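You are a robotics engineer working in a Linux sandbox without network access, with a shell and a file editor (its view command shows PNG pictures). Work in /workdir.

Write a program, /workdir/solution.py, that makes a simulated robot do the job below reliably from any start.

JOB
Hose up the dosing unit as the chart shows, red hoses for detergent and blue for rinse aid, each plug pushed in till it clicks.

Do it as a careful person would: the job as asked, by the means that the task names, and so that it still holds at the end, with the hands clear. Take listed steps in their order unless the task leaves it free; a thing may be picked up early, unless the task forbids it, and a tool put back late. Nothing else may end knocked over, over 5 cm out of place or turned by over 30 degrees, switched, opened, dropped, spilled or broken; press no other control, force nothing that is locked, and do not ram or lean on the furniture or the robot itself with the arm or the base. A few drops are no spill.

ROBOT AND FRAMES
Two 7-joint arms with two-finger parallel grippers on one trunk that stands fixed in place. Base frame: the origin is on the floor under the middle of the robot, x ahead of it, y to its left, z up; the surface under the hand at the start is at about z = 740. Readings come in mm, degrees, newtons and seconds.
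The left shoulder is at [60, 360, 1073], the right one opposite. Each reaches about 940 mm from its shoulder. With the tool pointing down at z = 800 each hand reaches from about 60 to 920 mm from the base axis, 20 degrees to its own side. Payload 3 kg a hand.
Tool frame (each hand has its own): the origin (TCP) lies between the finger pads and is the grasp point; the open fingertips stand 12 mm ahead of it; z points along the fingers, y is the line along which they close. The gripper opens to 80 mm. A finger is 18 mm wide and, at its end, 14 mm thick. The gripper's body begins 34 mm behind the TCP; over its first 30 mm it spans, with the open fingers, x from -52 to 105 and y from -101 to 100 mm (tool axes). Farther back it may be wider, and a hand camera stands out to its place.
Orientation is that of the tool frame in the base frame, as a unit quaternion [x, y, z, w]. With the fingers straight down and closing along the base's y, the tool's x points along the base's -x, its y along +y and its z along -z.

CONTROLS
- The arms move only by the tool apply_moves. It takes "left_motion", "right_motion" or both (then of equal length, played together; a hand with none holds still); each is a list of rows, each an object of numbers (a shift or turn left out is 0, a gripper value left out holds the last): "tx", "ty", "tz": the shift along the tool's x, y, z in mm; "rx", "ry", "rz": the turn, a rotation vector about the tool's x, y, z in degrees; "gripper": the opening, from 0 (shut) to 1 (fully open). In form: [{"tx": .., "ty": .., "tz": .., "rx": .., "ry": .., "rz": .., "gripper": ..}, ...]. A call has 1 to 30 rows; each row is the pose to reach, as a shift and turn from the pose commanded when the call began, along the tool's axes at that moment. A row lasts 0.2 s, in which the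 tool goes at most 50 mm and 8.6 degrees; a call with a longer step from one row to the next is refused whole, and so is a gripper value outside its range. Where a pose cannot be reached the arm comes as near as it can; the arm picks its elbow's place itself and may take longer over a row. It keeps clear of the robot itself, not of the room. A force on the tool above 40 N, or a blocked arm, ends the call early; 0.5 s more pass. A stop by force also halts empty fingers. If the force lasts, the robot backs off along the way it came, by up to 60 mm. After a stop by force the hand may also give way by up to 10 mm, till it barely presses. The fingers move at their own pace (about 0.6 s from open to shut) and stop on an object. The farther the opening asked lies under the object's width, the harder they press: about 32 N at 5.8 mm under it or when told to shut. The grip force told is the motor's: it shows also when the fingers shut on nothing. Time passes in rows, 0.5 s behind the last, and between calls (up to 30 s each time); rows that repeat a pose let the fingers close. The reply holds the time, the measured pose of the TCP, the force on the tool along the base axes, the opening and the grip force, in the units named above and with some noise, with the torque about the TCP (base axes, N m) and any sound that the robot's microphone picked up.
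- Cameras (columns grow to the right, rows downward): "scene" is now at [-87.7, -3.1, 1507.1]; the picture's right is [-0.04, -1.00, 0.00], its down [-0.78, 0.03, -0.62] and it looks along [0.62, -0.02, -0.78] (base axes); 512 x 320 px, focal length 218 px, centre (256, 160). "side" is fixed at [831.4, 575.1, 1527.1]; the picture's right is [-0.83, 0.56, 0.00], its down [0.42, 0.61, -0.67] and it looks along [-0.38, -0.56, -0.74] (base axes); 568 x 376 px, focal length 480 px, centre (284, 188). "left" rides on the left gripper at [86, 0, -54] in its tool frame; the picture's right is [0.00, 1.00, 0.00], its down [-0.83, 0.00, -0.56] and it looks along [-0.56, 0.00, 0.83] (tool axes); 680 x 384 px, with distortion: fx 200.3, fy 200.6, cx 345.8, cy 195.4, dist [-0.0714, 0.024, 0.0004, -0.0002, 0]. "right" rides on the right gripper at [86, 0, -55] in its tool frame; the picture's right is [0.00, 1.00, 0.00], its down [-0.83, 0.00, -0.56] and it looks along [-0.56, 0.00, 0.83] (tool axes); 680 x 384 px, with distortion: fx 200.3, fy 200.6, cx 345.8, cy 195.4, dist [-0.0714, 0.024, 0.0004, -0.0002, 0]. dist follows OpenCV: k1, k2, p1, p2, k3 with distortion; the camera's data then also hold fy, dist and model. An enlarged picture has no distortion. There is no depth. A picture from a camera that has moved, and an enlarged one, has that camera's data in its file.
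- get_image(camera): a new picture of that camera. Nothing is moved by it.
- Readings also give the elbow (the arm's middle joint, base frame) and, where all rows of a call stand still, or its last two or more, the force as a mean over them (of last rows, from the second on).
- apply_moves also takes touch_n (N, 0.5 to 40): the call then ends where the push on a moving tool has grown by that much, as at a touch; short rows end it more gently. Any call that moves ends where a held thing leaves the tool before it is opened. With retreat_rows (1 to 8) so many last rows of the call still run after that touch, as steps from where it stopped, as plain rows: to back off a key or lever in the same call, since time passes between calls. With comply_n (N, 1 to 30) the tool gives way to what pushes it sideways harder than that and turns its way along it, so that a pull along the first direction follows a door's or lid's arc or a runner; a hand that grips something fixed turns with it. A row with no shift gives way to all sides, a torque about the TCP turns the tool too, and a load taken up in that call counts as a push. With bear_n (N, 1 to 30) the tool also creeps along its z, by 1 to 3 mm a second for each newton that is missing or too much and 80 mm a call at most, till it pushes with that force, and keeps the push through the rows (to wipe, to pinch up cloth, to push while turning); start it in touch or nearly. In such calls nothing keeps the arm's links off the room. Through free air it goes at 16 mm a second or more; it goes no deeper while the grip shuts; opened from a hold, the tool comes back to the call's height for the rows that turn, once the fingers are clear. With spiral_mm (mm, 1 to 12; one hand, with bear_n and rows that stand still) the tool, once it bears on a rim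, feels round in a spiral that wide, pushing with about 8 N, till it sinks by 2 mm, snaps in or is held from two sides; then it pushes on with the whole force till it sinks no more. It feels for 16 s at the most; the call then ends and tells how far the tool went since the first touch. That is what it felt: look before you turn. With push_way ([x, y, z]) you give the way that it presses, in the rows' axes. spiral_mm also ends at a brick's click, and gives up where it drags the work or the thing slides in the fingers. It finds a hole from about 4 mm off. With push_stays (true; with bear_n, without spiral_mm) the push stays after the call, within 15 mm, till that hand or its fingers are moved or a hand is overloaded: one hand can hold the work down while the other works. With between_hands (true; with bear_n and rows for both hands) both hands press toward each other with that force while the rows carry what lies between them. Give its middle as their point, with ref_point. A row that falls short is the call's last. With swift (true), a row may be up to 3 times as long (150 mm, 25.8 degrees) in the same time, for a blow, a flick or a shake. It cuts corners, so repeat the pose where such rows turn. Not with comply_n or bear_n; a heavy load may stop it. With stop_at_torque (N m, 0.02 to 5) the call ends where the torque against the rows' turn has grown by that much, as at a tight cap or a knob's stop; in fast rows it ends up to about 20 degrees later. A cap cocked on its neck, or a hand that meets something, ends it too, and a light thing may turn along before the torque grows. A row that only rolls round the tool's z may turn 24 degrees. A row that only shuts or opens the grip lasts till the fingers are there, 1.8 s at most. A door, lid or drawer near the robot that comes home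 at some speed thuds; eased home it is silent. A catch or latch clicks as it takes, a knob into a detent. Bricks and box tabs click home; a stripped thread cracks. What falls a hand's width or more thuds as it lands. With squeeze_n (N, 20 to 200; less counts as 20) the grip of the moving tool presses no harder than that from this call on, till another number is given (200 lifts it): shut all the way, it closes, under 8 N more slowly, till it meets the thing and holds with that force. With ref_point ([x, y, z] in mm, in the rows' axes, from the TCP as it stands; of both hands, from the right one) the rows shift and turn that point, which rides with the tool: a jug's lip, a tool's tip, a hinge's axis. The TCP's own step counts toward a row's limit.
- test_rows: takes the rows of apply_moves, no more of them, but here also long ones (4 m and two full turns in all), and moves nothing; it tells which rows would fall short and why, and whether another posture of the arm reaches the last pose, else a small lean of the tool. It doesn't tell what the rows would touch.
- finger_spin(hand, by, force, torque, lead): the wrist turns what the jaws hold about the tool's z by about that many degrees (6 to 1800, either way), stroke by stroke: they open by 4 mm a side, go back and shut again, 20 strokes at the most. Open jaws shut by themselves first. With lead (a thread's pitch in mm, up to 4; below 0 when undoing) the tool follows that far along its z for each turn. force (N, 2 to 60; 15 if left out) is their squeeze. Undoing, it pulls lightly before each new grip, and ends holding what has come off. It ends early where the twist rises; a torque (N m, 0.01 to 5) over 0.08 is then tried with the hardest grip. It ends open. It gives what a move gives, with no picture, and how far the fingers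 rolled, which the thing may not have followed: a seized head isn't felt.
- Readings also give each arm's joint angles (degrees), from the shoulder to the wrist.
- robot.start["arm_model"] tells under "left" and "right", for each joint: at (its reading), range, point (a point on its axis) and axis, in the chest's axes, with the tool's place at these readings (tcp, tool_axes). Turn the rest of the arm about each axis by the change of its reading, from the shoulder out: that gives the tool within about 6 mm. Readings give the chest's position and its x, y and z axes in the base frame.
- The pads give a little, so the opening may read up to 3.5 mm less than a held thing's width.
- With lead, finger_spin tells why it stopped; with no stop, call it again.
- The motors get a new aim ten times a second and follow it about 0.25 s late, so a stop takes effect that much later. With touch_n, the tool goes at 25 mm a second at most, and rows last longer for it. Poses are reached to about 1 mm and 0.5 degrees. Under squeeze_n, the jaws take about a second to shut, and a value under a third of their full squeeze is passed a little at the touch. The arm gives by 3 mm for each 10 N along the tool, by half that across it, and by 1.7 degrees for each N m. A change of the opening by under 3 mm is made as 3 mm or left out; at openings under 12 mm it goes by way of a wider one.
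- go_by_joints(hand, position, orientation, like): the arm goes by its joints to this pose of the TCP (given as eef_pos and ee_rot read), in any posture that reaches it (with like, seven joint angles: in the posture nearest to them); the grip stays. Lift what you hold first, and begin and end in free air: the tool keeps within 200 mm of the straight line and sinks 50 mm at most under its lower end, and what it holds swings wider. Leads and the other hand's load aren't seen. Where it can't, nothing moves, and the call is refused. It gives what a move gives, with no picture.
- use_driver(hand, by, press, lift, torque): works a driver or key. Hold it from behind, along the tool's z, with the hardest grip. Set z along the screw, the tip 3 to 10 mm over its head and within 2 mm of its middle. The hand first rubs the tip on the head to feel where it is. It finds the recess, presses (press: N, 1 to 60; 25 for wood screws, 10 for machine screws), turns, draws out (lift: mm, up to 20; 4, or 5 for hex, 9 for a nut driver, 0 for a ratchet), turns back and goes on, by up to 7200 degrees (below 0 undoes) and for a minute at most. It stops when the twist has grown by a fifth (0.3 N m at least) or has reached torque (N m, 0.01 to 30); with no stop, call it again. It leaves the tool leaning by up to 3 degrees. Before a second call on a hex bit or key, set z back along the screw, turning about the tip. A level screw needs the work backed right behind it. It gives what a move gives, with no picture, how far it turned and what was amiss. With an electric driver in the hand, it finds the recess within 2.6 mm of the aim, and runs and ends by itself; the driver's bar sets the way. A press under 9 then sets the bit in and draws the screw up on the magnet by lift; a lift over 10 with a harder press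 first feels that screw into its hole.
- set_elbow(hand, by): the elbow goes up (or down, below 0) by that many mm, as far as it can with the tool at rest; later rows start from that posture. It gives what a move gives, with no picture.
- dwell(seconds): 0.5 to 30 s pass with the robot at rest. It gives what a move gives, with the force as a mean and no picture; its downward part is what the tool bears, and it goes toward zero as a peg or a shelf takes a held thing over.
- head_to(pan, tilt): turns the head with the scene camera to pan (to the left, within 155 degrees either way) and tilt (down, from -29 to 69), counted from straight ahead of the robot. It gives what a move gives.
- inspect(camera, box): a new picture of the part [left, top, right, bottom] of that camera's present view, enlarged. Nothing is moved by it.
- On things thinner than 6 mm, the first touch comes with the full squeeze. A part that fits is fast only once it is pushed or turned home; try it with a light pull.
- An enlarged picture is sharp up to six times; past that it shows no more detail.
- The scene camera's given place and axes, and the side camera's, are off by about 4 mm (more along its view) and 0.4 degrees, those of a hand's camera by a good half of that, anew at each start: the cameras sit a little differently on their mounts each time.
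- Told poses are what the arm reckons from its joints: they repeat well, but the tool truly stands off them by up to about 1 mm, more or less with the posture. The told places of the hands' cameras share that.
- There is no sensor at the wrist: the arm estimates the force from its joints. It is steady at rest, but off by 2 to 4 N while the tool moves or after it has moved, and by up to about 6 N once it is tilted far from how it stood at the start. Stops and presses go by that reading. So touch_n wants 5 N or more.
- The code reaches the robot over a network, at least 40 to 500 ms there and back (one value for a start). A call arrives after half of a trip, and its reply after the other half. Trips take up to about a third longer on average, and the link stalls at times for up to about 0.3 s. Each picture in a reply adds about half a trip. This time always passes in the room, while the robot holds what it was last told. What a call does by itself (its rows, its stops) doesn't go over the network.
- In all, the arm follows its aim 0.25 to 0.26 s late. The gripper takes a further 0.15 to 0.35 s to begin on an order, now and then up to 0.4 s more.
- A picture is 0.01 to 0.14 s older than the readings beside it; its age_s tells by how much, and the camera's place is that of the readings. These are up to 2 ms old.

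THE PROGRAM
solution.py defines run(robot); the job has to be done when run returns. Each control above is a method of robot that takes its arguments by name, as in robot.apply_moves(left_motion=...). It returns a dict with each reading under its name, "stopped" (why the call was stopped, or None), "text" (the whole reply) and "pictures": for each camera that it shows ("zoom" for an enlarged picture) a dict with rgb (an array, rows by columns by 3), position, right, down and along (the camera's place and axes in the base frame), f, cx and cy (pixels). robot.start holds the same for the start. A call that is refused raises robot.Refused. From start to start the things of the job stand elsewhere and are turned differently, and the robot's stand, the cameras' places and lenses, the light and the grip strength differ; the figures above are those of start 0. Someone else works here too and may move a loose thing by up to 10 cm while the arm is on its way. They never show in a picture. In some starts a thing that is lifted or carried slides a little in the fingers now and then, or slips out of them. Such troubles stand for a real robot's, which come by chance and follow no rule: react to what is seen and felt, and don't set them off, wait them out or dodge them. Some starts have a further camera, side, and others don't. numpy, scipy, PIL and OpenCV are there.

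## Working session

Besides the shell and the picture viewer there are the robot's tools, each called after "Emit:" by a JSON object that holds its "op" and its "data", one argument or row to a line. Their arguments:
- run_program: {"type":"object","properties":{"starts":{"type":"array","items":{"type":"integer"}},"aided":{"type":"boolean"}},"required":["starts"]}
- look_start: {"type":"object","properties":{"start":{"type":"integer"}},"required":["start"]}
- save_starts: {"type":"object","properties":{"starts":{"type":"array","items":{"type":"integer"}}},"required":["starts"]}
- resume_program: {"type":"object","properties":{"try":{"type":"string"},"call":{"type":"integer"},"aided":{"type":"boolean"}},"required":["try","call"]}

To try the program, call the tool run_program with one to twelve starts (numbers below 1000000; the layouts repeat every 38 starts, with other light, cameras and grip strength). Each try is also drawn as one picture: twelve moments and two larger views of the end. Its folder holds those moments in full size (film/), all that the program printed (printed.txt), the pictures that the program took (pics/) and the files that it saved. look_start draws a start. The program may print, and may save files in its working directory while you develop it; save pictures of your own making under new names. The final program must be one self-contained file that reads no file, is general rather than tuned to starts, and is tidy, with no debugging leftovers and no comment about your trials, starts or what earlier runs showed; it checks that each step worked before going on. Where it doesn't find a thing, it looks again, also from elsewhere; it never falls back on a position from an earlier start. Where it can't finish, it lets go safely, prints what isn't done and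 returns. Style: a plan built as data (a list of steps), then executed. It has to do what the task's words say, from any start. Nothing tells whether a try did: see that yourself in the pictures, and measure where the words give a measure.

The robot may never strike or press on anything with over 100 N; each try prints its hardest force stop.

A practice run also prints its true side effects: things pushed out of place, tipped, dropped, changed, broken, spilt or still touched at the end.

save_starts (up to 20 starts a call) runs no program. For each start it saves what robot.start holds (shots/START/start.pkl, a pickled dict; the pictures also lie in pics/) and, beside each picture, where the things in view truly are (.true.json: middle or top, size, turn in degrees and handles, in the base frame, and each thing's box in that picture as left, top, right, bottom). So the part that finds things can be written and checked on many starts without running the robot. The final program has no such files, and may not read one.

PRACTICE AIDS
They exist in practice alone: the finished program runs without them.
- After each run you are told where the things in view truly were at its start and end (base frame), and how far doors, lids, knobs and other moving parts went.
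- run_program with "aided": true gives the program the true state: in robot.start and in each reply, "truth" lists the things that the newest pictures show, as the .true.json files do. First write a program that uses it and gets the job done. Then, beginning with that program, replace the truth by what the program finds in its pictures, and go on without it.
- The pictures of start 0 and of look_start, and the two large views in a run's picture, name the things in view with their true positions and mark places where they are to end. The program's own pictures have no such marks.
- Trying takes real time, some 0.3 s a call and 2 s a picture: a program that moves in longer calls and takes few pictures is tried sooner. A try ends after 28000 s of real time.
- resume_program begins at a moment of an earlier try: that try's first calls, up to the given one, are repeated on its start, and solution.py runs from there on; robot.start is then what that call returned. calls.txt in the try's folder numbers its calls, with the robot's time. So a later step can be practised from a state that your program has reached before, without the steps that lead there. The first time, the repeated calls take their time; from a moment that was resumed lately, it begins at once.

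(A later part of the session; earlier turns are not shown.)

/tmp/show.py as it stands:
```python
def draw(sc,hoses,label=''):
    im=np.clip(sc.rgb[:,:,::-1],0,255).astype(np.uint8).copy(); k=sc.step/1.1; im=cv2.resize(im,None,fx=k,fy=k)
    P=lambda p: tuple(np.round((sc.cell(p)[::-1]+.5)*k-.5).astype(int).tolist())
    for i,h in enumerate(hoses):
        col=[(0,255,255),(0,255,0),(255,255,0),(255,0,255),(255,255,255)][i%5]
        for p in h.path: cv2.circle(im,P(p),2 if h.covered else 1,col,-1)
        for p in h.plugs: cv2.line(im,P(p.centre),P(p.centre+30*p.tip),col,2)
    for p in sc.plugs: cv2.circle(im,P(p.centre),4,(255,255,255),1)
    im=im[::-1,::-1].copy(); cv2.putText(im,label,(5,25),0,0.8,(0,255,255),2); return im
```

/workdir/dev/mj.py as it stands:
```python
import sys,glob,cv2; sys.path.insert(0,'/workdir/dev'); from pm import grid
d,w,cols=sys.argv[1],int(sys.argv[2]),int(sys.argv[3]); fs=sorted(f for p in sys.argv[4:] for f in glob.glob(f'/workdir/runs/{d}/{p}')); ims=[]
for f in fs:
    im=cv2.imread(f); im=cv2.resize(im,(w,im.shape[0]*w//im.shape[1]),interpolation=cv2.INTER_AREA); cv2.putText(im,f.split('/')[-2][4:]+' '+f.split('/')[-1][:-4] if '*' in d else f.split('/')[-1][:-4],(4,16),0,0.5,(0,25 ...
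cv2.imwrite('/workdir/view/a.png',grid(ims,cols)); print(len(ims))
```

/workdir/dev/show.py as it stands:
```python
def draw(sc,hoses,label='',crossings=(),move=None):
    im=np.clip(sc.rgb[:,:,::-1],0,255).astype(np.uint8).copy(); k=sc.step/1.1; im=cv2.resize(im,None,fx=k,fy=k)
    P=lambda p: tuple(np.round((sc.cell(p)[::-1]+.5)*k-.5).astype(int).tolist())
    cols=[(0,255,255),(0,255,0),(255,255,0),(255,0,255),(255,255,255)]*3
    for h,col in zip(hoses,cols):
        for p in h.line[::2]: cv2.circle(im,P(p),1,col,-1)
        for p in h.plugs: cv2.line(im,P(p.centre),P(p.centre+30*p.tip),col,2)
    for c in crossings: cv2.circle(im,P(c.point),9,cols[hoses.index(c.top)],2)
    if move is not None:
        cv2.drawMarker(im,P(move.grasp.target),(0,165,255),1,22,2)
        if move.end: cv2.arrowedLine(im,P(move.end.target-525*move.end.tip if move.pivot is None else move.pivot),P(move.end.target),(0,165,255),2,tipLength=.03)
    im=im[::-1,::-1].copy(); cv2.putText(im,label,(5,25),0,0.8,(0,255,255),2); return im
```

View /workdir/view/a.png

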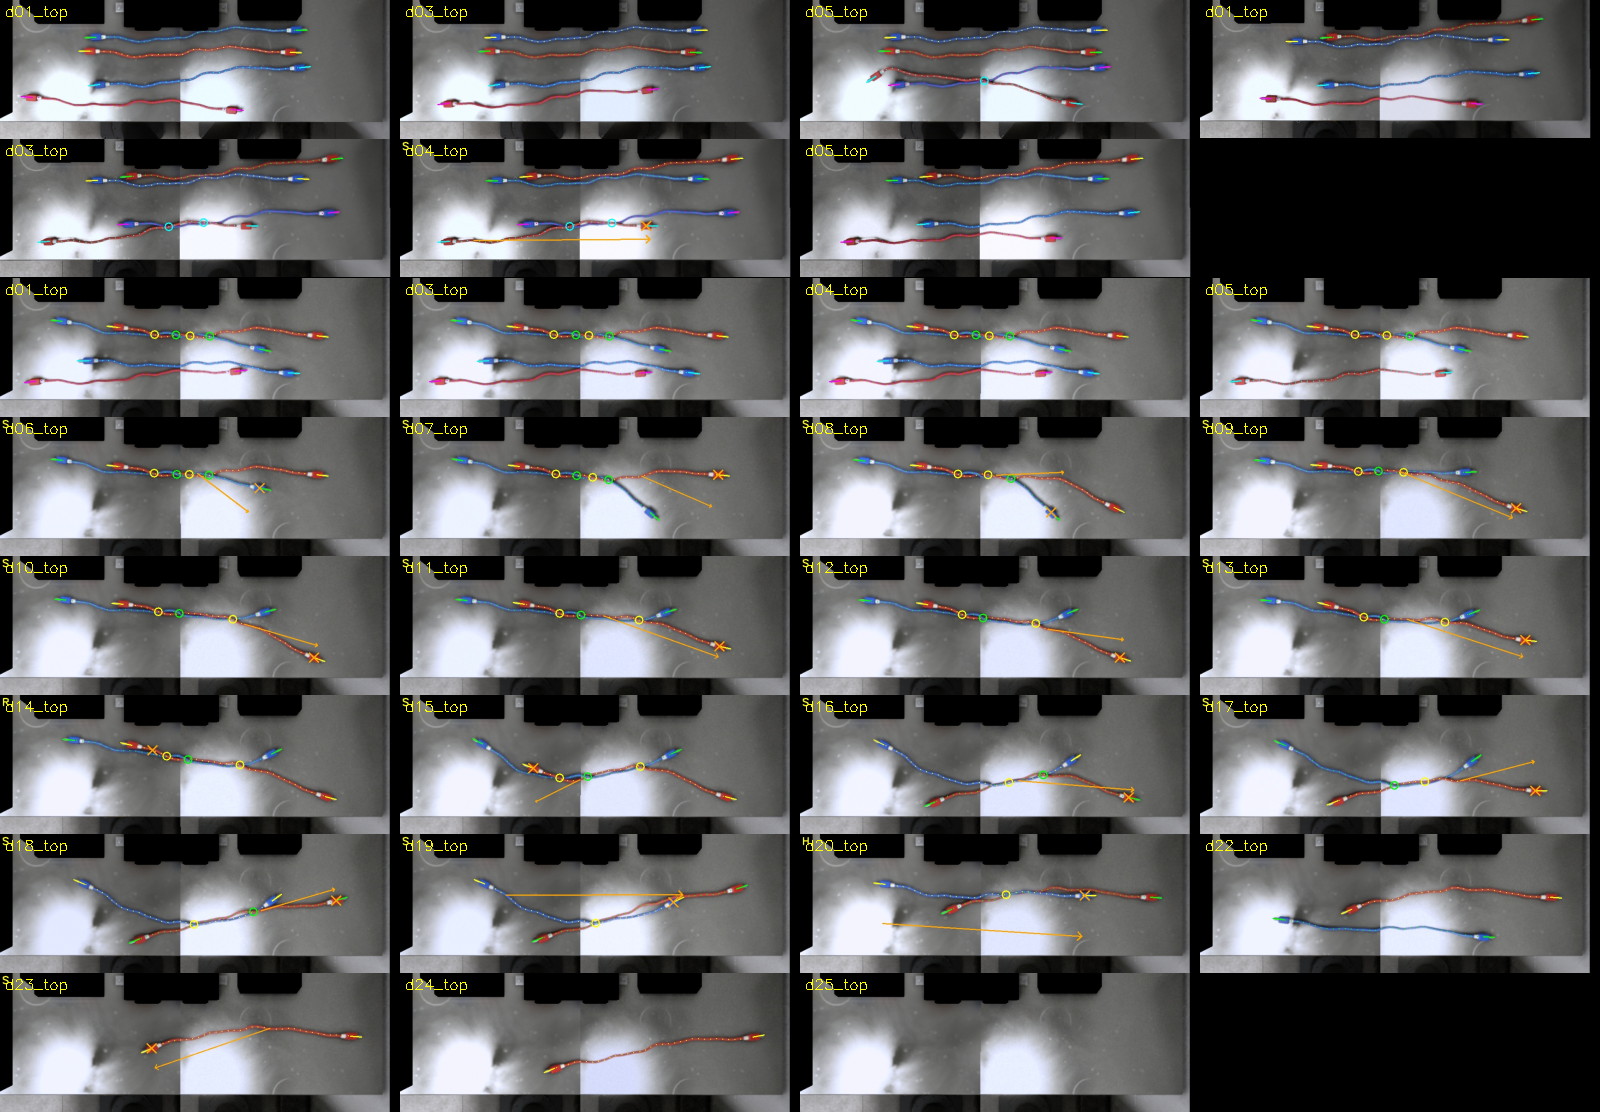

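```bash
cd /workdir && python dev/mj.py '018_start6[89]' 400 4 'd0[2-9]*top*' 'd1[01]*top*'
```

```text
20
```

View /workdir/view/a.png

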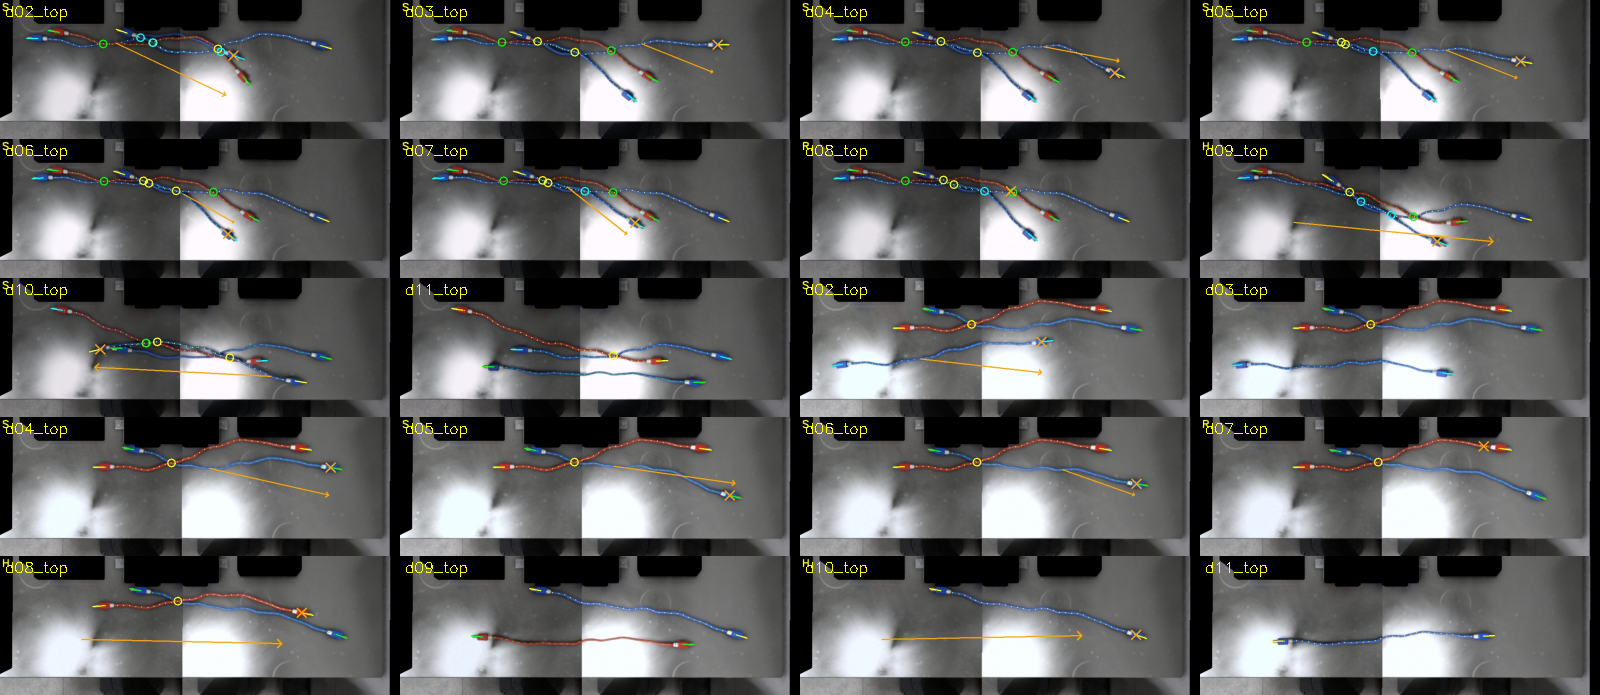

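```bash
cd /workdir && ls src dev runs | head -100 && wc -l src/*.py && cat mk.sh
```

```text
dev:
60_job_old.txt
base.py
bn.sh
c1.py
c2.py
e1.py
e2.py
edges.pkl
ev.sh
geo.py
h1.py
h2.py
h3.py
h4.py
h5.py
hook.py
hs.py
k1.py
k2.py
k3.py
k4.py
k5.py
k6.py
k7.py
kin.py
lib.py
m2.py
mj.py
mont.py
ortho.py
p1.py
pm.py
scan.py
show.py
stats.py
sub.py
t1.py
t2.py
t3.py
tr.py
v1.py
v2.py
v3.py
v4.py
v5.py
v6.py
x1.py
x2.py
x3.py

runs:
003_start0
004_start0
005_start0
005_start1
005_start3
006_start0
006_start1
006_start10
006_start11
006_start2
006_start3
006_start4
006_start5
006_start6
006_start7
006_start8
006_start9
007_start9
008_start9
009_start9
010_start9
011_start12
011_start13
011_start14
011_start15
011_start16
011_start17
012_start14
012_start8
013_start0
013_start1
013_start10
013_start12
013_start2
013_start3
013_start4
013_start5
014_start18
014_start19
014_start20
014_start21
014_start22
014_start23
014_start24
014_start25
014_start26
014_start27
015_start0
  106 src/10_arm.py
   53 src/20_see.py
  129 src/30_unit.py
  206 src/40_hose.py
   77 src/45_grasp.py
   38 src/46_grip.py
  128 src/47_table.py
  132 src/50_rig.py
  364 src/60_job.py
 1233 total
#!/bin/bash
cd /workdir; python - <<'P'
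import glob
print(end='',file=open('solution.py','w'))
open('solution.py','w').write('\n\n\n'.join(open(f).read().strip('\n') for f in sorted(glob.glob('src/*.py')))+'\n')
P
if [ "$1" != final ]; then (echo; cat dev/show.py dev/hook.py "$@") >> solution.py; fi
python -m py_compile solution.py
```

```bash
cd /workdir && cat src/60_job.py
```

```text
# Each step joins two sockets with a hose. An end is (hand, socket, the way the hand faces in degrees from straight
# ahead); the outer socket comes first. A step waits for the sockets from which its plug would bar the hand.
PLAN = [
    dict(colour="red", waits_for=[], ends=[("left", "detergent CAN", -35), ("right", "detergent IN", -10)]),
    dict(colour="blue", waits_for=[], ends=[("right", "BOILER", 25), ("left", "rinse OUT", 5)]),
    dict(colour="blue", waits_for=["detergent CAN"], ends=[("left", "rinse CAN", -38), ("right", "rinse IN", -10)]),
    dict(colour="red", waits_for=["BOILER"], ends=[("right", "TANK", 35), ("left", "detergent OUT", 5)]),
]
TABLE_BOX = [134, 8, 557, 247]
SEATED = 12.7
PARKING = {"left": 520, "right": -400}
TURNS = 40


def upright(hand):
    return grip_frame(SIDE[hand] * Y, Z, 0)


class Job:
    """Works through the plan, looking at the table anew before each hose."""

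    def __init__(self, robot):
        self.rig, self.held, self.tried = Rig(robot), {}, []
        self.dosing = self.table = self.hose = self.move = None
        self.fruitless = 0

    def table_poses(self, place_of, yaw):
        rot = turn(Z, yaw) @ turn(Y, 15 - abs(yaw) / 4) @ DOWN
        return {hand: (place_of(205 * SIDE[hand] - 25 - 1.6 * yaw), rot) for hand in HANDS}

    def locate_unit(self):
        """Finds the dosing unit, then measures it and the cameras' mounts from three sides."""
        rig = self.rig
        for ahead, left in ((500, -15), (420, -15), (560, 60), (500, -80)):
            rig.glide(self.table_poses(lambda y: vec(ahead, left + y, 1080), 0), exact=False)
            guess = find_unit([rig.look(hand, TABLE_BOX) for hand in HANDS])
            if guess is None:
                continue
            views = []
            for yaw in (-50, 50, 0):
                rig.glide(self.table_poses(lambda y: guess.at(-90, y, 1080), yaw), exact=False)
                views += [rig.look_at(hand, guess.poses[part][0], 120)
                          for hand, part in (("left", "cans"), ("left", "pump"), ("right", "pump"), ("right", "block"))]
            if fit := calibrate(views, guess):
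                self.dosing, rig.mounts = fit
                rig.wall = self.dosing.at(0, WALL, 0)[1]
                return
        raise Trouble("the dosing unit was not found")

    def survey(self, yaw):
        """Looks at the table with both hands' cameras, and makes out the hoses and how they cross."""
        poses = self.table_poses(lambda y: self.dosing.at(-90, y, 1080), yaw)
        for hand in HANDS:
            self.rig.swing(hand, *poses[hand])
        views = [self.rig.look(hand, TABLE_BOX) for hand in HANDS]
        if loose := {name for name in self.dosing.plugged if self.dosing.looks_empty(name, views)}:
            self.dosing.plugged -= loose
            raise Trouble(f"no plug is seen in {' and '.join(loose)}")
        scene = Scene(views, self.dosing, self.dosing.at(-345, -600, 0), self.dosing.at(20, 450, 0), 1.5)
        hoses = scene.find_hoses()
        crossings = [self.crossing(scene, pair, point) for pair in itertools.combinations(hoses, 2) for point in meetings(*pair)]
        self.table = Table(scene, hoses, crossings, self.rig.arms, [step["colour"] for step in self.next_steps()], self.tried)

    def crossing(self, scene, pair, point):
        """Which of two hoses lies on top at a point; two of one colour take a closer look."""
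        views = scene.views
        if pair[0].colour == pair[1].colour:
            views = [self.rig.look_at(scene.nearest_view(point).hand, point, 50)]
        close = Scene(views, self.dosing, point - 45, point + 45, 0.6)
        return Crossing(*sorted(pair, key=lambda hose: close.dimming(hose, point)), point)

    def look_closely(self, hand, grasp):
        """The grasp, corrected by a picture from close above."""
        view = self.rig.look_at(hand, grasp.target, 60)
        scene = Scene([view], self.dosing, grasp.target - 60, grasp.target + 60, 0.7)
        if grasp.width == PLUG_WIDTH:
            for plug in scene.plugs:
                if plug.colour == grasp.colour and np.linalg.norm(plug.centre - grasp.target) < 15 and plug.tip @ grasp.tip > 0.9:
                    return grasp.moved(plug.centre, plug.tip)
        else:
            points = scene.grid[scene.tints[grasp.colour] > 0.5]
            points = points[np.linalg.norm(points - grasp.target, axis=1) < 12]
            if len(points) > 80:
                return grasp.moved(points.mean(0), grasp.tip)
        raise Trouble("the hose no longer lies where it was seen")

    def park(self, hand):
        self.rig.swing(hand, *self.rig.arms[hand].unfolded(self.dosing.at(-170, PARKING[hand], 1080), turn(Z, -45 * SIDE[hand]) @ DOWN))

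    def drift(self, hand, place, rot, **options):
        """Moves a hand straight through free air, as near to a pose as the arm can easily go."""
        self.rig.glide({hand: self.rig.arms[hand].unfolded(place, rot)}, exact=False, **options)

    def come_down(self, hand, grasp):
        """Sets the fingers down as the grasp, or the rake, asks after a close look; gives it as corrected."""
        rig = self.rig
        self.tried.append(grasp.target)
        rig.swing(hand, *rig.arms[hand].unfolded(grasp.place + 170 * Z, grasp.rot), rig.posture(hand, grasp.place, grasp.rot))
        # A hand that has to look from aside also draws back, or a finger would hide the plug.
        aside = rig.arms[hand].unfolded(grasp.place + 70 * Z, grasp.rot)[0][0] - grasp.place[0]
        back = min(aside, max(0, 60 * grasp.rot[2, 0])) * unit(grasp.rot[:, 0] * (1, 1, 0))
        self.drift(hand, grasp.place + 70 * Z - back, grasp.rot, opening=80)
        grasp = self.look_closely(hand, grasp)
        self.drift(hand, grasp.place + 60 * Z, grasp.rot, step=3, opening=grasp.opening)
        rig.glide({hand: (grasp.place + 22 * Z, grasp.rot)}, step=20)
        for _ in range(2):
            rig.glide({hand: (grasp.place, grasp.rot)}, step=3, touch_n=7)
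            if rig.pose(hand)[0][2] < grasp.place[2] + grasp.leeway:
                return grasp
            rig.glide({hand: (rig.pose(hand)[0] + 5 * Z, grasp.rot)})
        raise Trouble("a finger came down on something")

    def take(self, hand, grasp, slack=1.5):
        grasp = self.come_down(hand, grasp)
        self.rig.grip(hand, 0)
        if not grasp.width - 3.5 < self.rig.gap(hand) < grasp.width + slack:
            raise Trouble("the fingers did not shut on the hose as they should")
        self.held[hand] = grasp

    def lift(self, hand):
        """Takes a hand up off the table or a socket, and away from the unit."""
        place, rot = self.rig.pose(hand)
        front = self.dosing.at(-130, 0, 0)[0]
        if place[2] < 920:
            self.rig.glide({hand: (place + 25 * Z, rot)}, step=15, exact=False)
            self.drift(hand, place + 55 * Z, rot)
        if place[0] > front:
            self.drift(hand, vec(front, place[1], max(self.rig.pose(hand)[0][2], TABLE + 90)), rot)

    def let_go(self, hand, way, opening):
        """Opens the fingers a little, draws the hand back and opens them fully."""
        self.held.pop(hand, None)
        self.rig.grip(hand, opening)
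        place, rot = self.rig.pose(hand)
        self.rig.glide({hand: (place + 30 * way, rot)}, step=15, exact=False)
        self.drift(hand, place + 100 * way, rot)
        self.rig.grip(hand, 80)

    def lower(self, ends):
        """Lowers the held ends onto the table in the given grasps."""
        self.rig.glide({hand: (end.place + 25 * Z, end.rot) for hand, end in ends.items()})
        for hand, end in ends.items():
            self.rig.glide({hand: (end.place + Z, end.rot)}, step=5, touch_n=7)

    def set_down(self, ends):
        self.lower(ends)
        for hand, end in ends.items():
            self.let_go(hand, Z, end.opening)

    def rake_out(self, hand, rake):
        """Draws a hose away from the unit with the shut fingertips."""
        rake = self.come_down(hand, rake)
        self.rig.glide({hand: (rake.place - 70 * X, rake.rot)}, step=8)
        self.rig.glide({hand: (rake.place - 60 * X + 120 * Z, rake.rot)}, step=20, exact=False)

    def overhangs(self, hand, colour):
        """Whether the free hand sees a hose of this colour across the table's edge, where none was at the last survey."""
        strip = level_grid(self.dosing.at(EDGE - 15, -450, 0), self.dosing.at(EDGE + 3, 400, 0), HOSE_Z, 2)
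        rgb, inside = self.rig.look_at(hand, self.dosing.at(EDGE, 50 * SIDE[hand], TABLE), 250).sample(strip)
        before = self.table.scene.read(self.table.scene.tints[colour], strip).max(0) > 0.5
        now = (tint(rgb, colour) * inside > 0.5).sum(0)
        return now[~ndimage.binary_dilation(before, iterations=8)].sum() > 8

    def hang(self, hand, end):
        """Lifts the held end till the hose hangs free, and lets the hose down straight along a lane."""
        rig, length = self.rig, SPAN - end.beyond

        def waypoint(back, up, lean=0, margin=0):
            place = np.maximum(end.place + length * (up * Z - back * end.tip), (self.dosing.at(EDGE + margin, 0, 0)[0], -np.inf, 0))
            return rig.arms[hand].unfolded(place, turn(X, -SIDE[hand] * lean) @ end.rot)

        lean = next((lean for lean in (30, 45, 60) if rig.posture(hand, *waypoint(1.0, 1.03, lean)) is not None), 75)
        for margin in (85, 130, 160):
            rig.swing(hand, *waypoint(0.25, 0.45))
            rig.swing(hand, *waypoint(1.0, 1.0, lean, margin))
            rig.call("dwell", seconds=5)
            rig.glide({hand: waypoint(0.8, 0.85, 0.7 * lean, margin)}, exact=False)
            rig.swing(hand, *waypoint(0.35, 0.4, 0, margin / 2))
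            self.lower({hand: end})
            if not self.overhangs(OTHER[hand], end.colour):
                break
            self.lift(hand)
        self.let_go(hand, Z, end.opening)

    def swing_over(self, hand, end, pivot):
        """Lifts the held end off whatever it lies on, as far as the pivot, and lays it down in a new direction."""
        length, front = np.linalg.norm(end.target - pivot), self.dosing.at(-130, 0, 0)[0]
        for way, out, up in ((unit(self.held[hand].target - pivot), 0.6, 0.7), (end.tip, 0.6, 0.7), (end.tip, 0.87, 0.4)):
            place = pivot + length * out * way + max(length * up, 70) * Z
            self.rig.swing(hand, *self.rig.arms[hand].unfolded(np.minimum(place, (front, np.inf, np.inf)), end.rot))
        self.set_down({hand: end})

    def put_down(self):
        """Lays down what the hands hold: as the present move has it, or else along the best lane."""
        hand, *others = sorted(self.held, reverse=True)
        if self.move:
            end, pivot = self.held[hand].moved(self.move.end.target, self.move.end.tip), self.move.pivot
            return self.hang(hand, end) if pivot is None else self.swing_over(hand, end, pivot)
        _, spot, tail = min(self.table.lanes(hand, self.hose), key=lambda lane: lane[0])
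        way = unit(spot - tail)
        if not others:
            return self.hang(hand, self.held[hand].moved(spot, way))
        for hand in HANDS:
            self.rig.swing(hand, *self.carrying_pose(hand, (spot + tail) / 2))
        # A plug that has slid out of the fingers leaves less hose between the hands.
        slack = (8 + sum(45 for hand in HANDS if self.rig.gap(hand) < PLUG_WIDTH - 3.5)) * way
        self.set_down({"right": self.held["right"].moved(spot - slack, way), "left": self.held["left"].moved(tail + slack, -way)})

    def rearrange(self, move):
        """Makes one of the table's moves, which lays a hose better for mounting."""
        self.hose, self.move = move.hose, move
        self.park(OTHER[move.hand])
        if move.end is None:
            return self.rake_out(move.hand, move.grasp)
        self.take(move.hand, move.grasp, slack=0.29 * move.grasp.width)
        self.lift(move.hand)
        self.put_down()

    def carrying_pose(self, hand, middle):
        """The pose in which a hand holds its plug while the hose hangs slack between both hands."""
        return vec(max(self.dosing.at(-190, 0, 0)[0], 400), middle[1] + 170 * SIDE[hand], 980), upright(hand)

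    def check_grip(self, hand, name):
        """How the plug sits in the fingers, provided that it can go into a socket so with the hand above the table."""
        grip = measure_grip(self.rig.look(hand, GRIP_BOX), self.rig.pose(hand)[0], self.held[hand].colour)
        flattest = 37 if name in PARTS["block"]["sockets"] else 32
        if grip is None or not ((grip > (flattest, 3, -2)) & (grip < (65, 17, 14))).all():
            raise Trouble("a plug has shifted in the fingers")
        return grip

    def seat(self, name, facing, grip):
        """The pose of a hand that holds a plug home in a socket with this grip, and the level way it faces."""
        way, (slant, behind, above) = heading(facing + self.dosing.poses["pump"][1]), grip
        return self.dosing.socket(name) - above * way + (SEATED + behind) * Z, grip_frame(-Z, -way, slant), way

    def plug_in(self, hand, name, facing):
        """Pushes the held plug into a socket till it clicks, and lets go of it."""
        rig, (seat, rot, way) = self.rig, self.seat(name, facing, self.check_grip(hand, name))
        rig.swing(hand, seat - 70 * way + 100 * Z, rot, rig.posture(hand, seat, rot))
        for lean in (0, 0, 2, -2):
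            rig.glide({hand: (seat + 50 * Z, rot)})
            seat, rot, _ = self.seat(name, facing, self.check_grip(hand, name) + (lean, 0, 0))
            rig.glide({hand: (seat + 19 * Z, rot)}, step=15)
            reply = rig.call("apply_moves", **{hand + "_motion": [{}] * 3}, bear_n=30, spiral_mm=5, push_way=(rot.T @ -Z).tolist())
            if "snap" in reply["text"]:
                self.dosing.plugged.add(name)
                self.let_go(hand, -rot[:, 2], 25)
                return self.park(hand)
        raise Trouble(f"the plug did not click into {name}")

    def unplug(self, colour, hand, name, facing):
        """Takes a plug out of its socket again, so that its hose can be laid out anew."""
        rig, (seat, rot, way) = self.rig, self.seat(name, facing, USUAL_GRIP)
        rig.swing(hand, seat - 90 * rot[:, 2], rot, rig.posture(hand, seat, rot))
        rig.glide({hand: (seat - 45 * rot[:, 2], rot)}, step=15, opening=34)
        rig.glide({hand: (seat, rot)}, step=5, touch_n=10)
        rig.grip(hand, 0)
        if abs(rig.gap(hand) - PLUG_WIDTH + 1) > 2.5:
            self.let_go(hand, -rot[:, 2], 34)
            raise Trouble(f"the plug in {name} could not be taken")
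        self.held[hand] = mounting_grasp(Plug(colour, 0, 0, 0))
        rig.glide({hand: (seat + 25 * Z, rot)}, step=2)
        self.dosing.plugged.remove(name)
        rig.glide({hand: (seat + 50 * Z, rot)})
        rig.glide({hand: (seat - 70 * way + 100 * Z, rot)}, exact=False)

    def connect(self, step, hose):
        """Takes a hose by both plugs and pushes them into the step's sockets."""
        rig, self.hose, self.move = self.rig, hose, None
        self.park("right")
        for hand, plug in zip(HANDS, sorted(hose.plugs, key=lambda plug: -plug.centre[1])):
            self.take(hand, mounting_grasp(plug))
        self.tried.clear()
        for rise in (25, 45):
            poses = {hand: (rig.pose(hand)[0] + rise * vec(0, -0.2 * SIDE[hand], 1), rig.pose(hand)[1]) for hand in HANDS}
            rig.glide({hand: rig.arms[hand].unfolded(*pose) if rise > 25 else pose for hand, pose in poses.items()}, exact=False)
        first, socket, _ = step["ends"][0]
        rig.glide({hand: self.carrying_pose(hand, self.dosing.socket(socket) - 90 * SIDE[first] * Y) for hand in HANDS}, exact=False)
        self.check_grip(*step["ends"][1][:2])
        for end in step["ends"]:
            self.plug_in(*end)

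    def advance(self):
        """Does the most useful next thing: connects a hose, or lays one ready for that."""
        table, moves = self.table, list(self.table.moves())
        fetches = [move for move in moves if len(move.hose.plugs) < 2 and move.end and move.pivot is None and not table.tries(move.grasp.target)]
        for step, hose in itertools.product(self.next_steps(), table.hoses):
            if hose.colour == step["colour"] and table.is_ready(hose) and not fetches:
                self.fruitless = 0
                return self.connect(step, hose)
        self.fruitless = 0 if moves else self.fruitless + 1
        if not moves:
            return print("No hose can be taken as seen from here.")
        self.rearrange(min(fetches or moves, key=lambda move: move.cost + 0.4 * table.tries(move.grasp.target) + self.rig.random.random() * len(self.tried) / 20))

    def recover(self):
        """After trouble: takes a half-mounted hose off again, puts down what the hands hold, and leaves them clear."""
        rig = self.rig
        rig.call("dwell", seconds=1)
        for hand in HANDS:
            if hand not in self.held or rig.gap(hand) < 2:
                self.held.pop(hand, None)
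                rig.grip(hand, max(rig.gap(hand), 29))
            self.lift(hand)
        for hand in HANDS:
            if hand not in self.held:
                rig.grip(hand, 80)
                self.park(hand)
        for step in self.open_steps():
            for hand, name, facing in step["ends"]:
                if name in self.dosing.plugged and hand not in self.held:
                    if OTHER[hand] in self.held:
                        rig.swing(OTHER[hand], *self.carrying_pose(OTHER[hand], self.dosing.socket(name) - 90 * SIDE[hand] * Y))
                    self.move = None
                    self.unplug(step["colour"], hand, name, facing)
        if self.held:
            self.put_down()

    def give_up(self):
        """Lets go of what the hands still hold down at the table, and says what is left undone."""
        for hand in list(self.held):
            with contextlib.suppress(Trouble, self.rig.robot.Refused):
                self.lift(hand)
                spot = vec(self.dosing.at(-170, 0, 0)[0], self.rig.pose(hand)[0][1], 0)
                self.set_down({hand: self.held[hand].moved(spot, SIDE[hand] * Y)})
        for step in self.open_steps():
            print(f"Not done: the {step['colour']} hose between {step['ends'][0][1]} and {step['ends'][1][1]}.")

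    def open_steps(self):
        return [step for step in PLAN if any(name not in self.dosing.plugged for _, name, _ in step["ends"])]

    def next_steps(self):
        return [step for step in self.open_steps() if self.dosing.plugged.issuperset(step["waits_for"])]

    def work(self):
        """Looks and acts in turns till every step of the plan is seen to be done; False if that does not come about."""
        troubled = False
        for _ in range(TURNS):
            if self.fruitless == 6:
                break
            try:
                if troubled:
                    self.recover()
                troubled = False
                self.survey((0, -30, 30)[self.fruitless % 3] if self.open_steps() else 0)
                if not self.open_steps():
                    return True
                self.advance()
            except (Trouble, self.rig.robot.Refused) as trouble:
                print(f"Trying anew: {str(trouble).split(';')[0]}.")
                troubled = True
        return False


def run(robot):
    job = Job(robot)
    try:
        job.locate_unit()
    except (Trouble, robot.Refused) as trouble:
        return print(f"No hose is connected: {trouble}.")
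    if job.work():
        print("All four hoses have clicked in and are seen in their sockets.")
    else:
        job.give_up()
```

```bash
cd /workdir && cat src/47_table.py
```

```text
SPAN = HOSE_LENGTH + 45
# Where each hand may lay its end of a hose that it lets down from hanging, to the left of the pump.
LANE_ENDS = {"left": (340, 360, 320), "right": (-290, -260, -320, -350)}

Crossing = collections.namedtuple("Crossing", "top under point")
Move = collections.namedtuple("Move", "cost hose hand grasp end pivot")


def crowding(plug, hoses):
    """How much these hoses are in the way of the fingers at a plug, from 0 to 1."""
    offset = np.vstack([hose.whole for hose in hoses] + [plug.centre + 99 * X]) - plug.centre
    distance = np.hypot(np.maximum(abs(offset @ plug.tip + BEHIND) - 17, 0), offset @ plug.across).min()
    return np.clip((42 - distance) / 12, 0, 1) + max(0, 70 - distance) / 400


def is_straight(hose):
    """Whether a hose lies stretched across the table, so that there is room for a hand at each end."""
    if len(hose.plugs) < 2:
        return False
    left, right = sorted(hose.plugs, key=lambda plug: -plug.centre[1])
    return left.centre[1] - right.centre[1] > 480 and min(left.tip[1], -right.tip[1]) > 0.75


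class Table:
    """The loose hoses and how they cross, and the moves that would bring one of them closer to being mounted."""

    def __init__(self, scene, hoses, crossings, arms, wanted, tried):
        self.scene, self.hoses, self.crossings, self.arms = scene, hoses, crossings, arms
        self.wanted, self.tried = wanted, tried
        self.at, self.roomy = scene.dosing.at, {}

    def tries(self, point):
        """How often a hand has gone for this place since the last hose was taken up for mounting."""
        return sum(np.linalg.norm(point - earlier) < 20 for earlier in self.tried)

    def stretch(self, hand, grasp):
        """How far the wrist stays from the shoulder at a grasp and just above it; the arm cannot fold much."""
        return np.linalg.norm(self.arms[hand].wrist(grasp.place + 25 * Z, grasp.rot))

    def has_room(self, plug):
        """Whether the unit and the arm allow the mounting grasp on a plug."""
        if plug not in self.roomy:
            grasp = mounting_grasp(plug)
            self.roomy[plug] = (self.stretch("left" if plug.tip[1] > 0 else "right", grasp) > 280 and self.tries(plug.centre) < 2
                                and grasp.fits(self.scene, self.scene.fixed))
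        return self.roomy[plug]

    def is_ready(self, hose):
        return (is_straight(hose) and all(crossing.under is not hose for crossing in self.crossings)
                and all(self.has_room(plug) and mounting_grasp(plug).fits(self.scene, self.scene.relief(plug)) for plug in hose.plugs))

    def disorder(self, hoses, crossings):
        """What stands between these hoses and their mounting; the best hose of a wanted colour counts most."""
        faults = []
        for hose in hoses:
            others = [other for other in hoses if other is not hose]
            faults.append(2 * sum(crossing.under is hose for crossing in crossings) + 3 * (2 - len(hose.plugs)) + (not is_straight(hose))
                          + sum(crowding(plug, others) + (not self.has_room(plug)) for plug in hose.plugs))
        return min([fault for fault, hose in zip(faults, hoses) if hose.colour in self.wanted], default=0) + 0.3 * sum(faults)

    def outcome(self, hose, plug, line, spot, pivot, far=None):
        """The disorder once a hose runs straight from `spot` to line[pivot], or with no pivot to `far`."""
        anchor = far if pivot is None else line[pivot]
        way = unit((spot - anchor) * (1, 1, 0))
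        angle = math.degrees(math.atan2(way[1], way[0]))
        plugs = [Plug(hose.colour, spot[0], spot[1], angle)]
        plugs += [Plug(hose.colour, far[0], far[1], angle + 180)] if pivot is None else [p for p in hose.plugs if p is not plug]
        laid = Hose(plugs, anchor[None] if pivot is None else line[pivot:])
        crossings = []
        for top, under, point in self.crossings:
            if top is not hose or (pivot is not None and np.linalg.norm(line - point, axis=1).argmin() > pivot):
                crossings.append(Crossing(top, laid if under is hose else under, point))
        others, length, nearness = [other for other in self.hoses if other is not hose], (spot - anchor) @ way + NOSE_END, 0
        for other in others:
            along, across = (other.whole - anchor) @ way, (other.whole - anchor) @ np.cross(Z, way)
            for i in np.flatnonzero(across[1:] * across[:-1] < 0):
                if 0 < along[i] + (along[i + 1] - along[i]) * across[i] / (across[i] - across[i + 1]) < length:
                    crossings.append(Crossing(laid, other, other.whole[i]))
            nearness += ((along > 0) & (along < length) & (abs(across) < 18)).sum() / 100
        return self.disorder(others + [laid], crossings) + nearness

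    def shifts(self, hose, plug, line):
        """Places to which an end can be swung, as (disorder, spot, pivot); it lifts as far as nothing lies on it."""
        free = min([len(line) - 6] + [np.linalg.norm(line - point, axis=1).argmin() for _, under, point in self.crossings if under is hose]) - 3
        for pivot in {min(free, most) for most in (60, 40, 25) if free >= 10}:
            length = STRIDE * pivot
            for x in range(-275, -124, 15):
                ahead = self.at(x, 0, 0)[0] - line[pivot, 0]
                if abs(ahead) < 0.65 * length:
                    spot = line[pivot] + vec(ahead, math.copysign(math.sqrt(length ** 2 - ahead ** 2), line[0, 1] - line[pivot, 1]), 0)
                    if np.linalg.norm(spot - line[0]) > 20 and -430 < (spot - self.at(0, 0, 0))[1] < 400:
                        yield self.outcome(hose, plug, line, spot, pivot) + max(0, -240 - x) / 150, spot, line[pivot]

    def lanes(self, hand, hose):
        """Lanes along which a hand can let a hanging hose down, as (disorder, spot, far end)."""
        for y, near, far in itertools.product(LANE_ENDS[hand], range(-250, -169, 20), (-200, -185, -215)):
            spot, tail = self.at(near, y, HOSE_Z), self.at(far, y - SIDE[hand] * SPAN, HOSE_Z)
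            bias = abs(near + 195) / 400 + abs(far + 200) / 150 + abs(y - LANE_ENDS[hand][0]) / 1000
            yield self.outcome(hose, None, None, spot, None, tail) + bias, spot, tail

    def placing(self, hand, grasp, spot, anchor, relief):
        """The grasp as it is once its end of the hose lies at `spot`; None where the hand cannot put it so."""
        way = unit((spot - anchor) * (1, 1, 0))
        end = grasp.moved(spot - grasp.beyond * way, way)
        return end if end.fits(self.scene, np.where(relief < TABLE + 7, TABLE, relief)) and self.stretch(hand, end) > 310 else None

    def moves(self):
        """For each end that can be taken its best swing and its best lane, and the ways to rake each hose."""
        now = self.disorder(self.hoses, self.crossings)
        for hose in self.hoses:
            relief, covered = self.scene.relief(hose), any(crossing.under is hose for crossing in self.crossings)
            for plug, line in hose.ends():
                hand = "left" if 1.5 * line[0, 1] - 0.5 * line[len(line) // 2, 1] > self.at(0, 0, 0)[1] else "right"
                grasps = list(itertools.islice((way for way in carrying_grasps(plug, line)
                                                if self.stretch(hand, way[1]) > 305 and way[1].fits(self.scene, relief)), 6))
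                for hanging in (False, True)[:bool(grasps) * (1 if covered else 2)]:
                    places = sorted(self.lanes(hand, hose) if hanging else self.shifts(hose, plug, line), key=lambda place: place[0])[:25]
                    choices = [(value + cost + 0.5 * hanging, grasp, spot, anchor) for value, spot, anchor in places for cost, grasp in grasps
                               if np.linalg.norm(anchor - grasp.target) > 60]
                    for cost, grasp, spot, anchor in sorted(choices, key=lambda choice: choice[0]):
                        if end := self.placing(hand, grasp, spot, anchor, relief):
                            yield Move(cost, hose, hand, grasp, end, None if hanging else anchor)
                            break
            for i, lean in itertools.product(range(5, len(hose.line) - 5, 2), (15, 25)):
                rake = Rake(hose.colour, hose.line[i], unit(hose.line[i - 2] - hose.line[i + 2]), lean)
                if abs(rake.tip[1]) > 0.8 and rake.target[0] > self.at(-130, 0, 0)[0] and rake.fits(self.scene, relief):
                    hand = "right" if rake.target[1] > self.at(0, 0, 0)[1] else "left"
                    yield Move(now + 0.3 + abs(min(i, len(hose.line) - i) - 7) / 50 + lean / 250 + (rake.target[1] > self.at(0, 0, 0)[1]) / 5, hose, hand, rake, None, None)
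```

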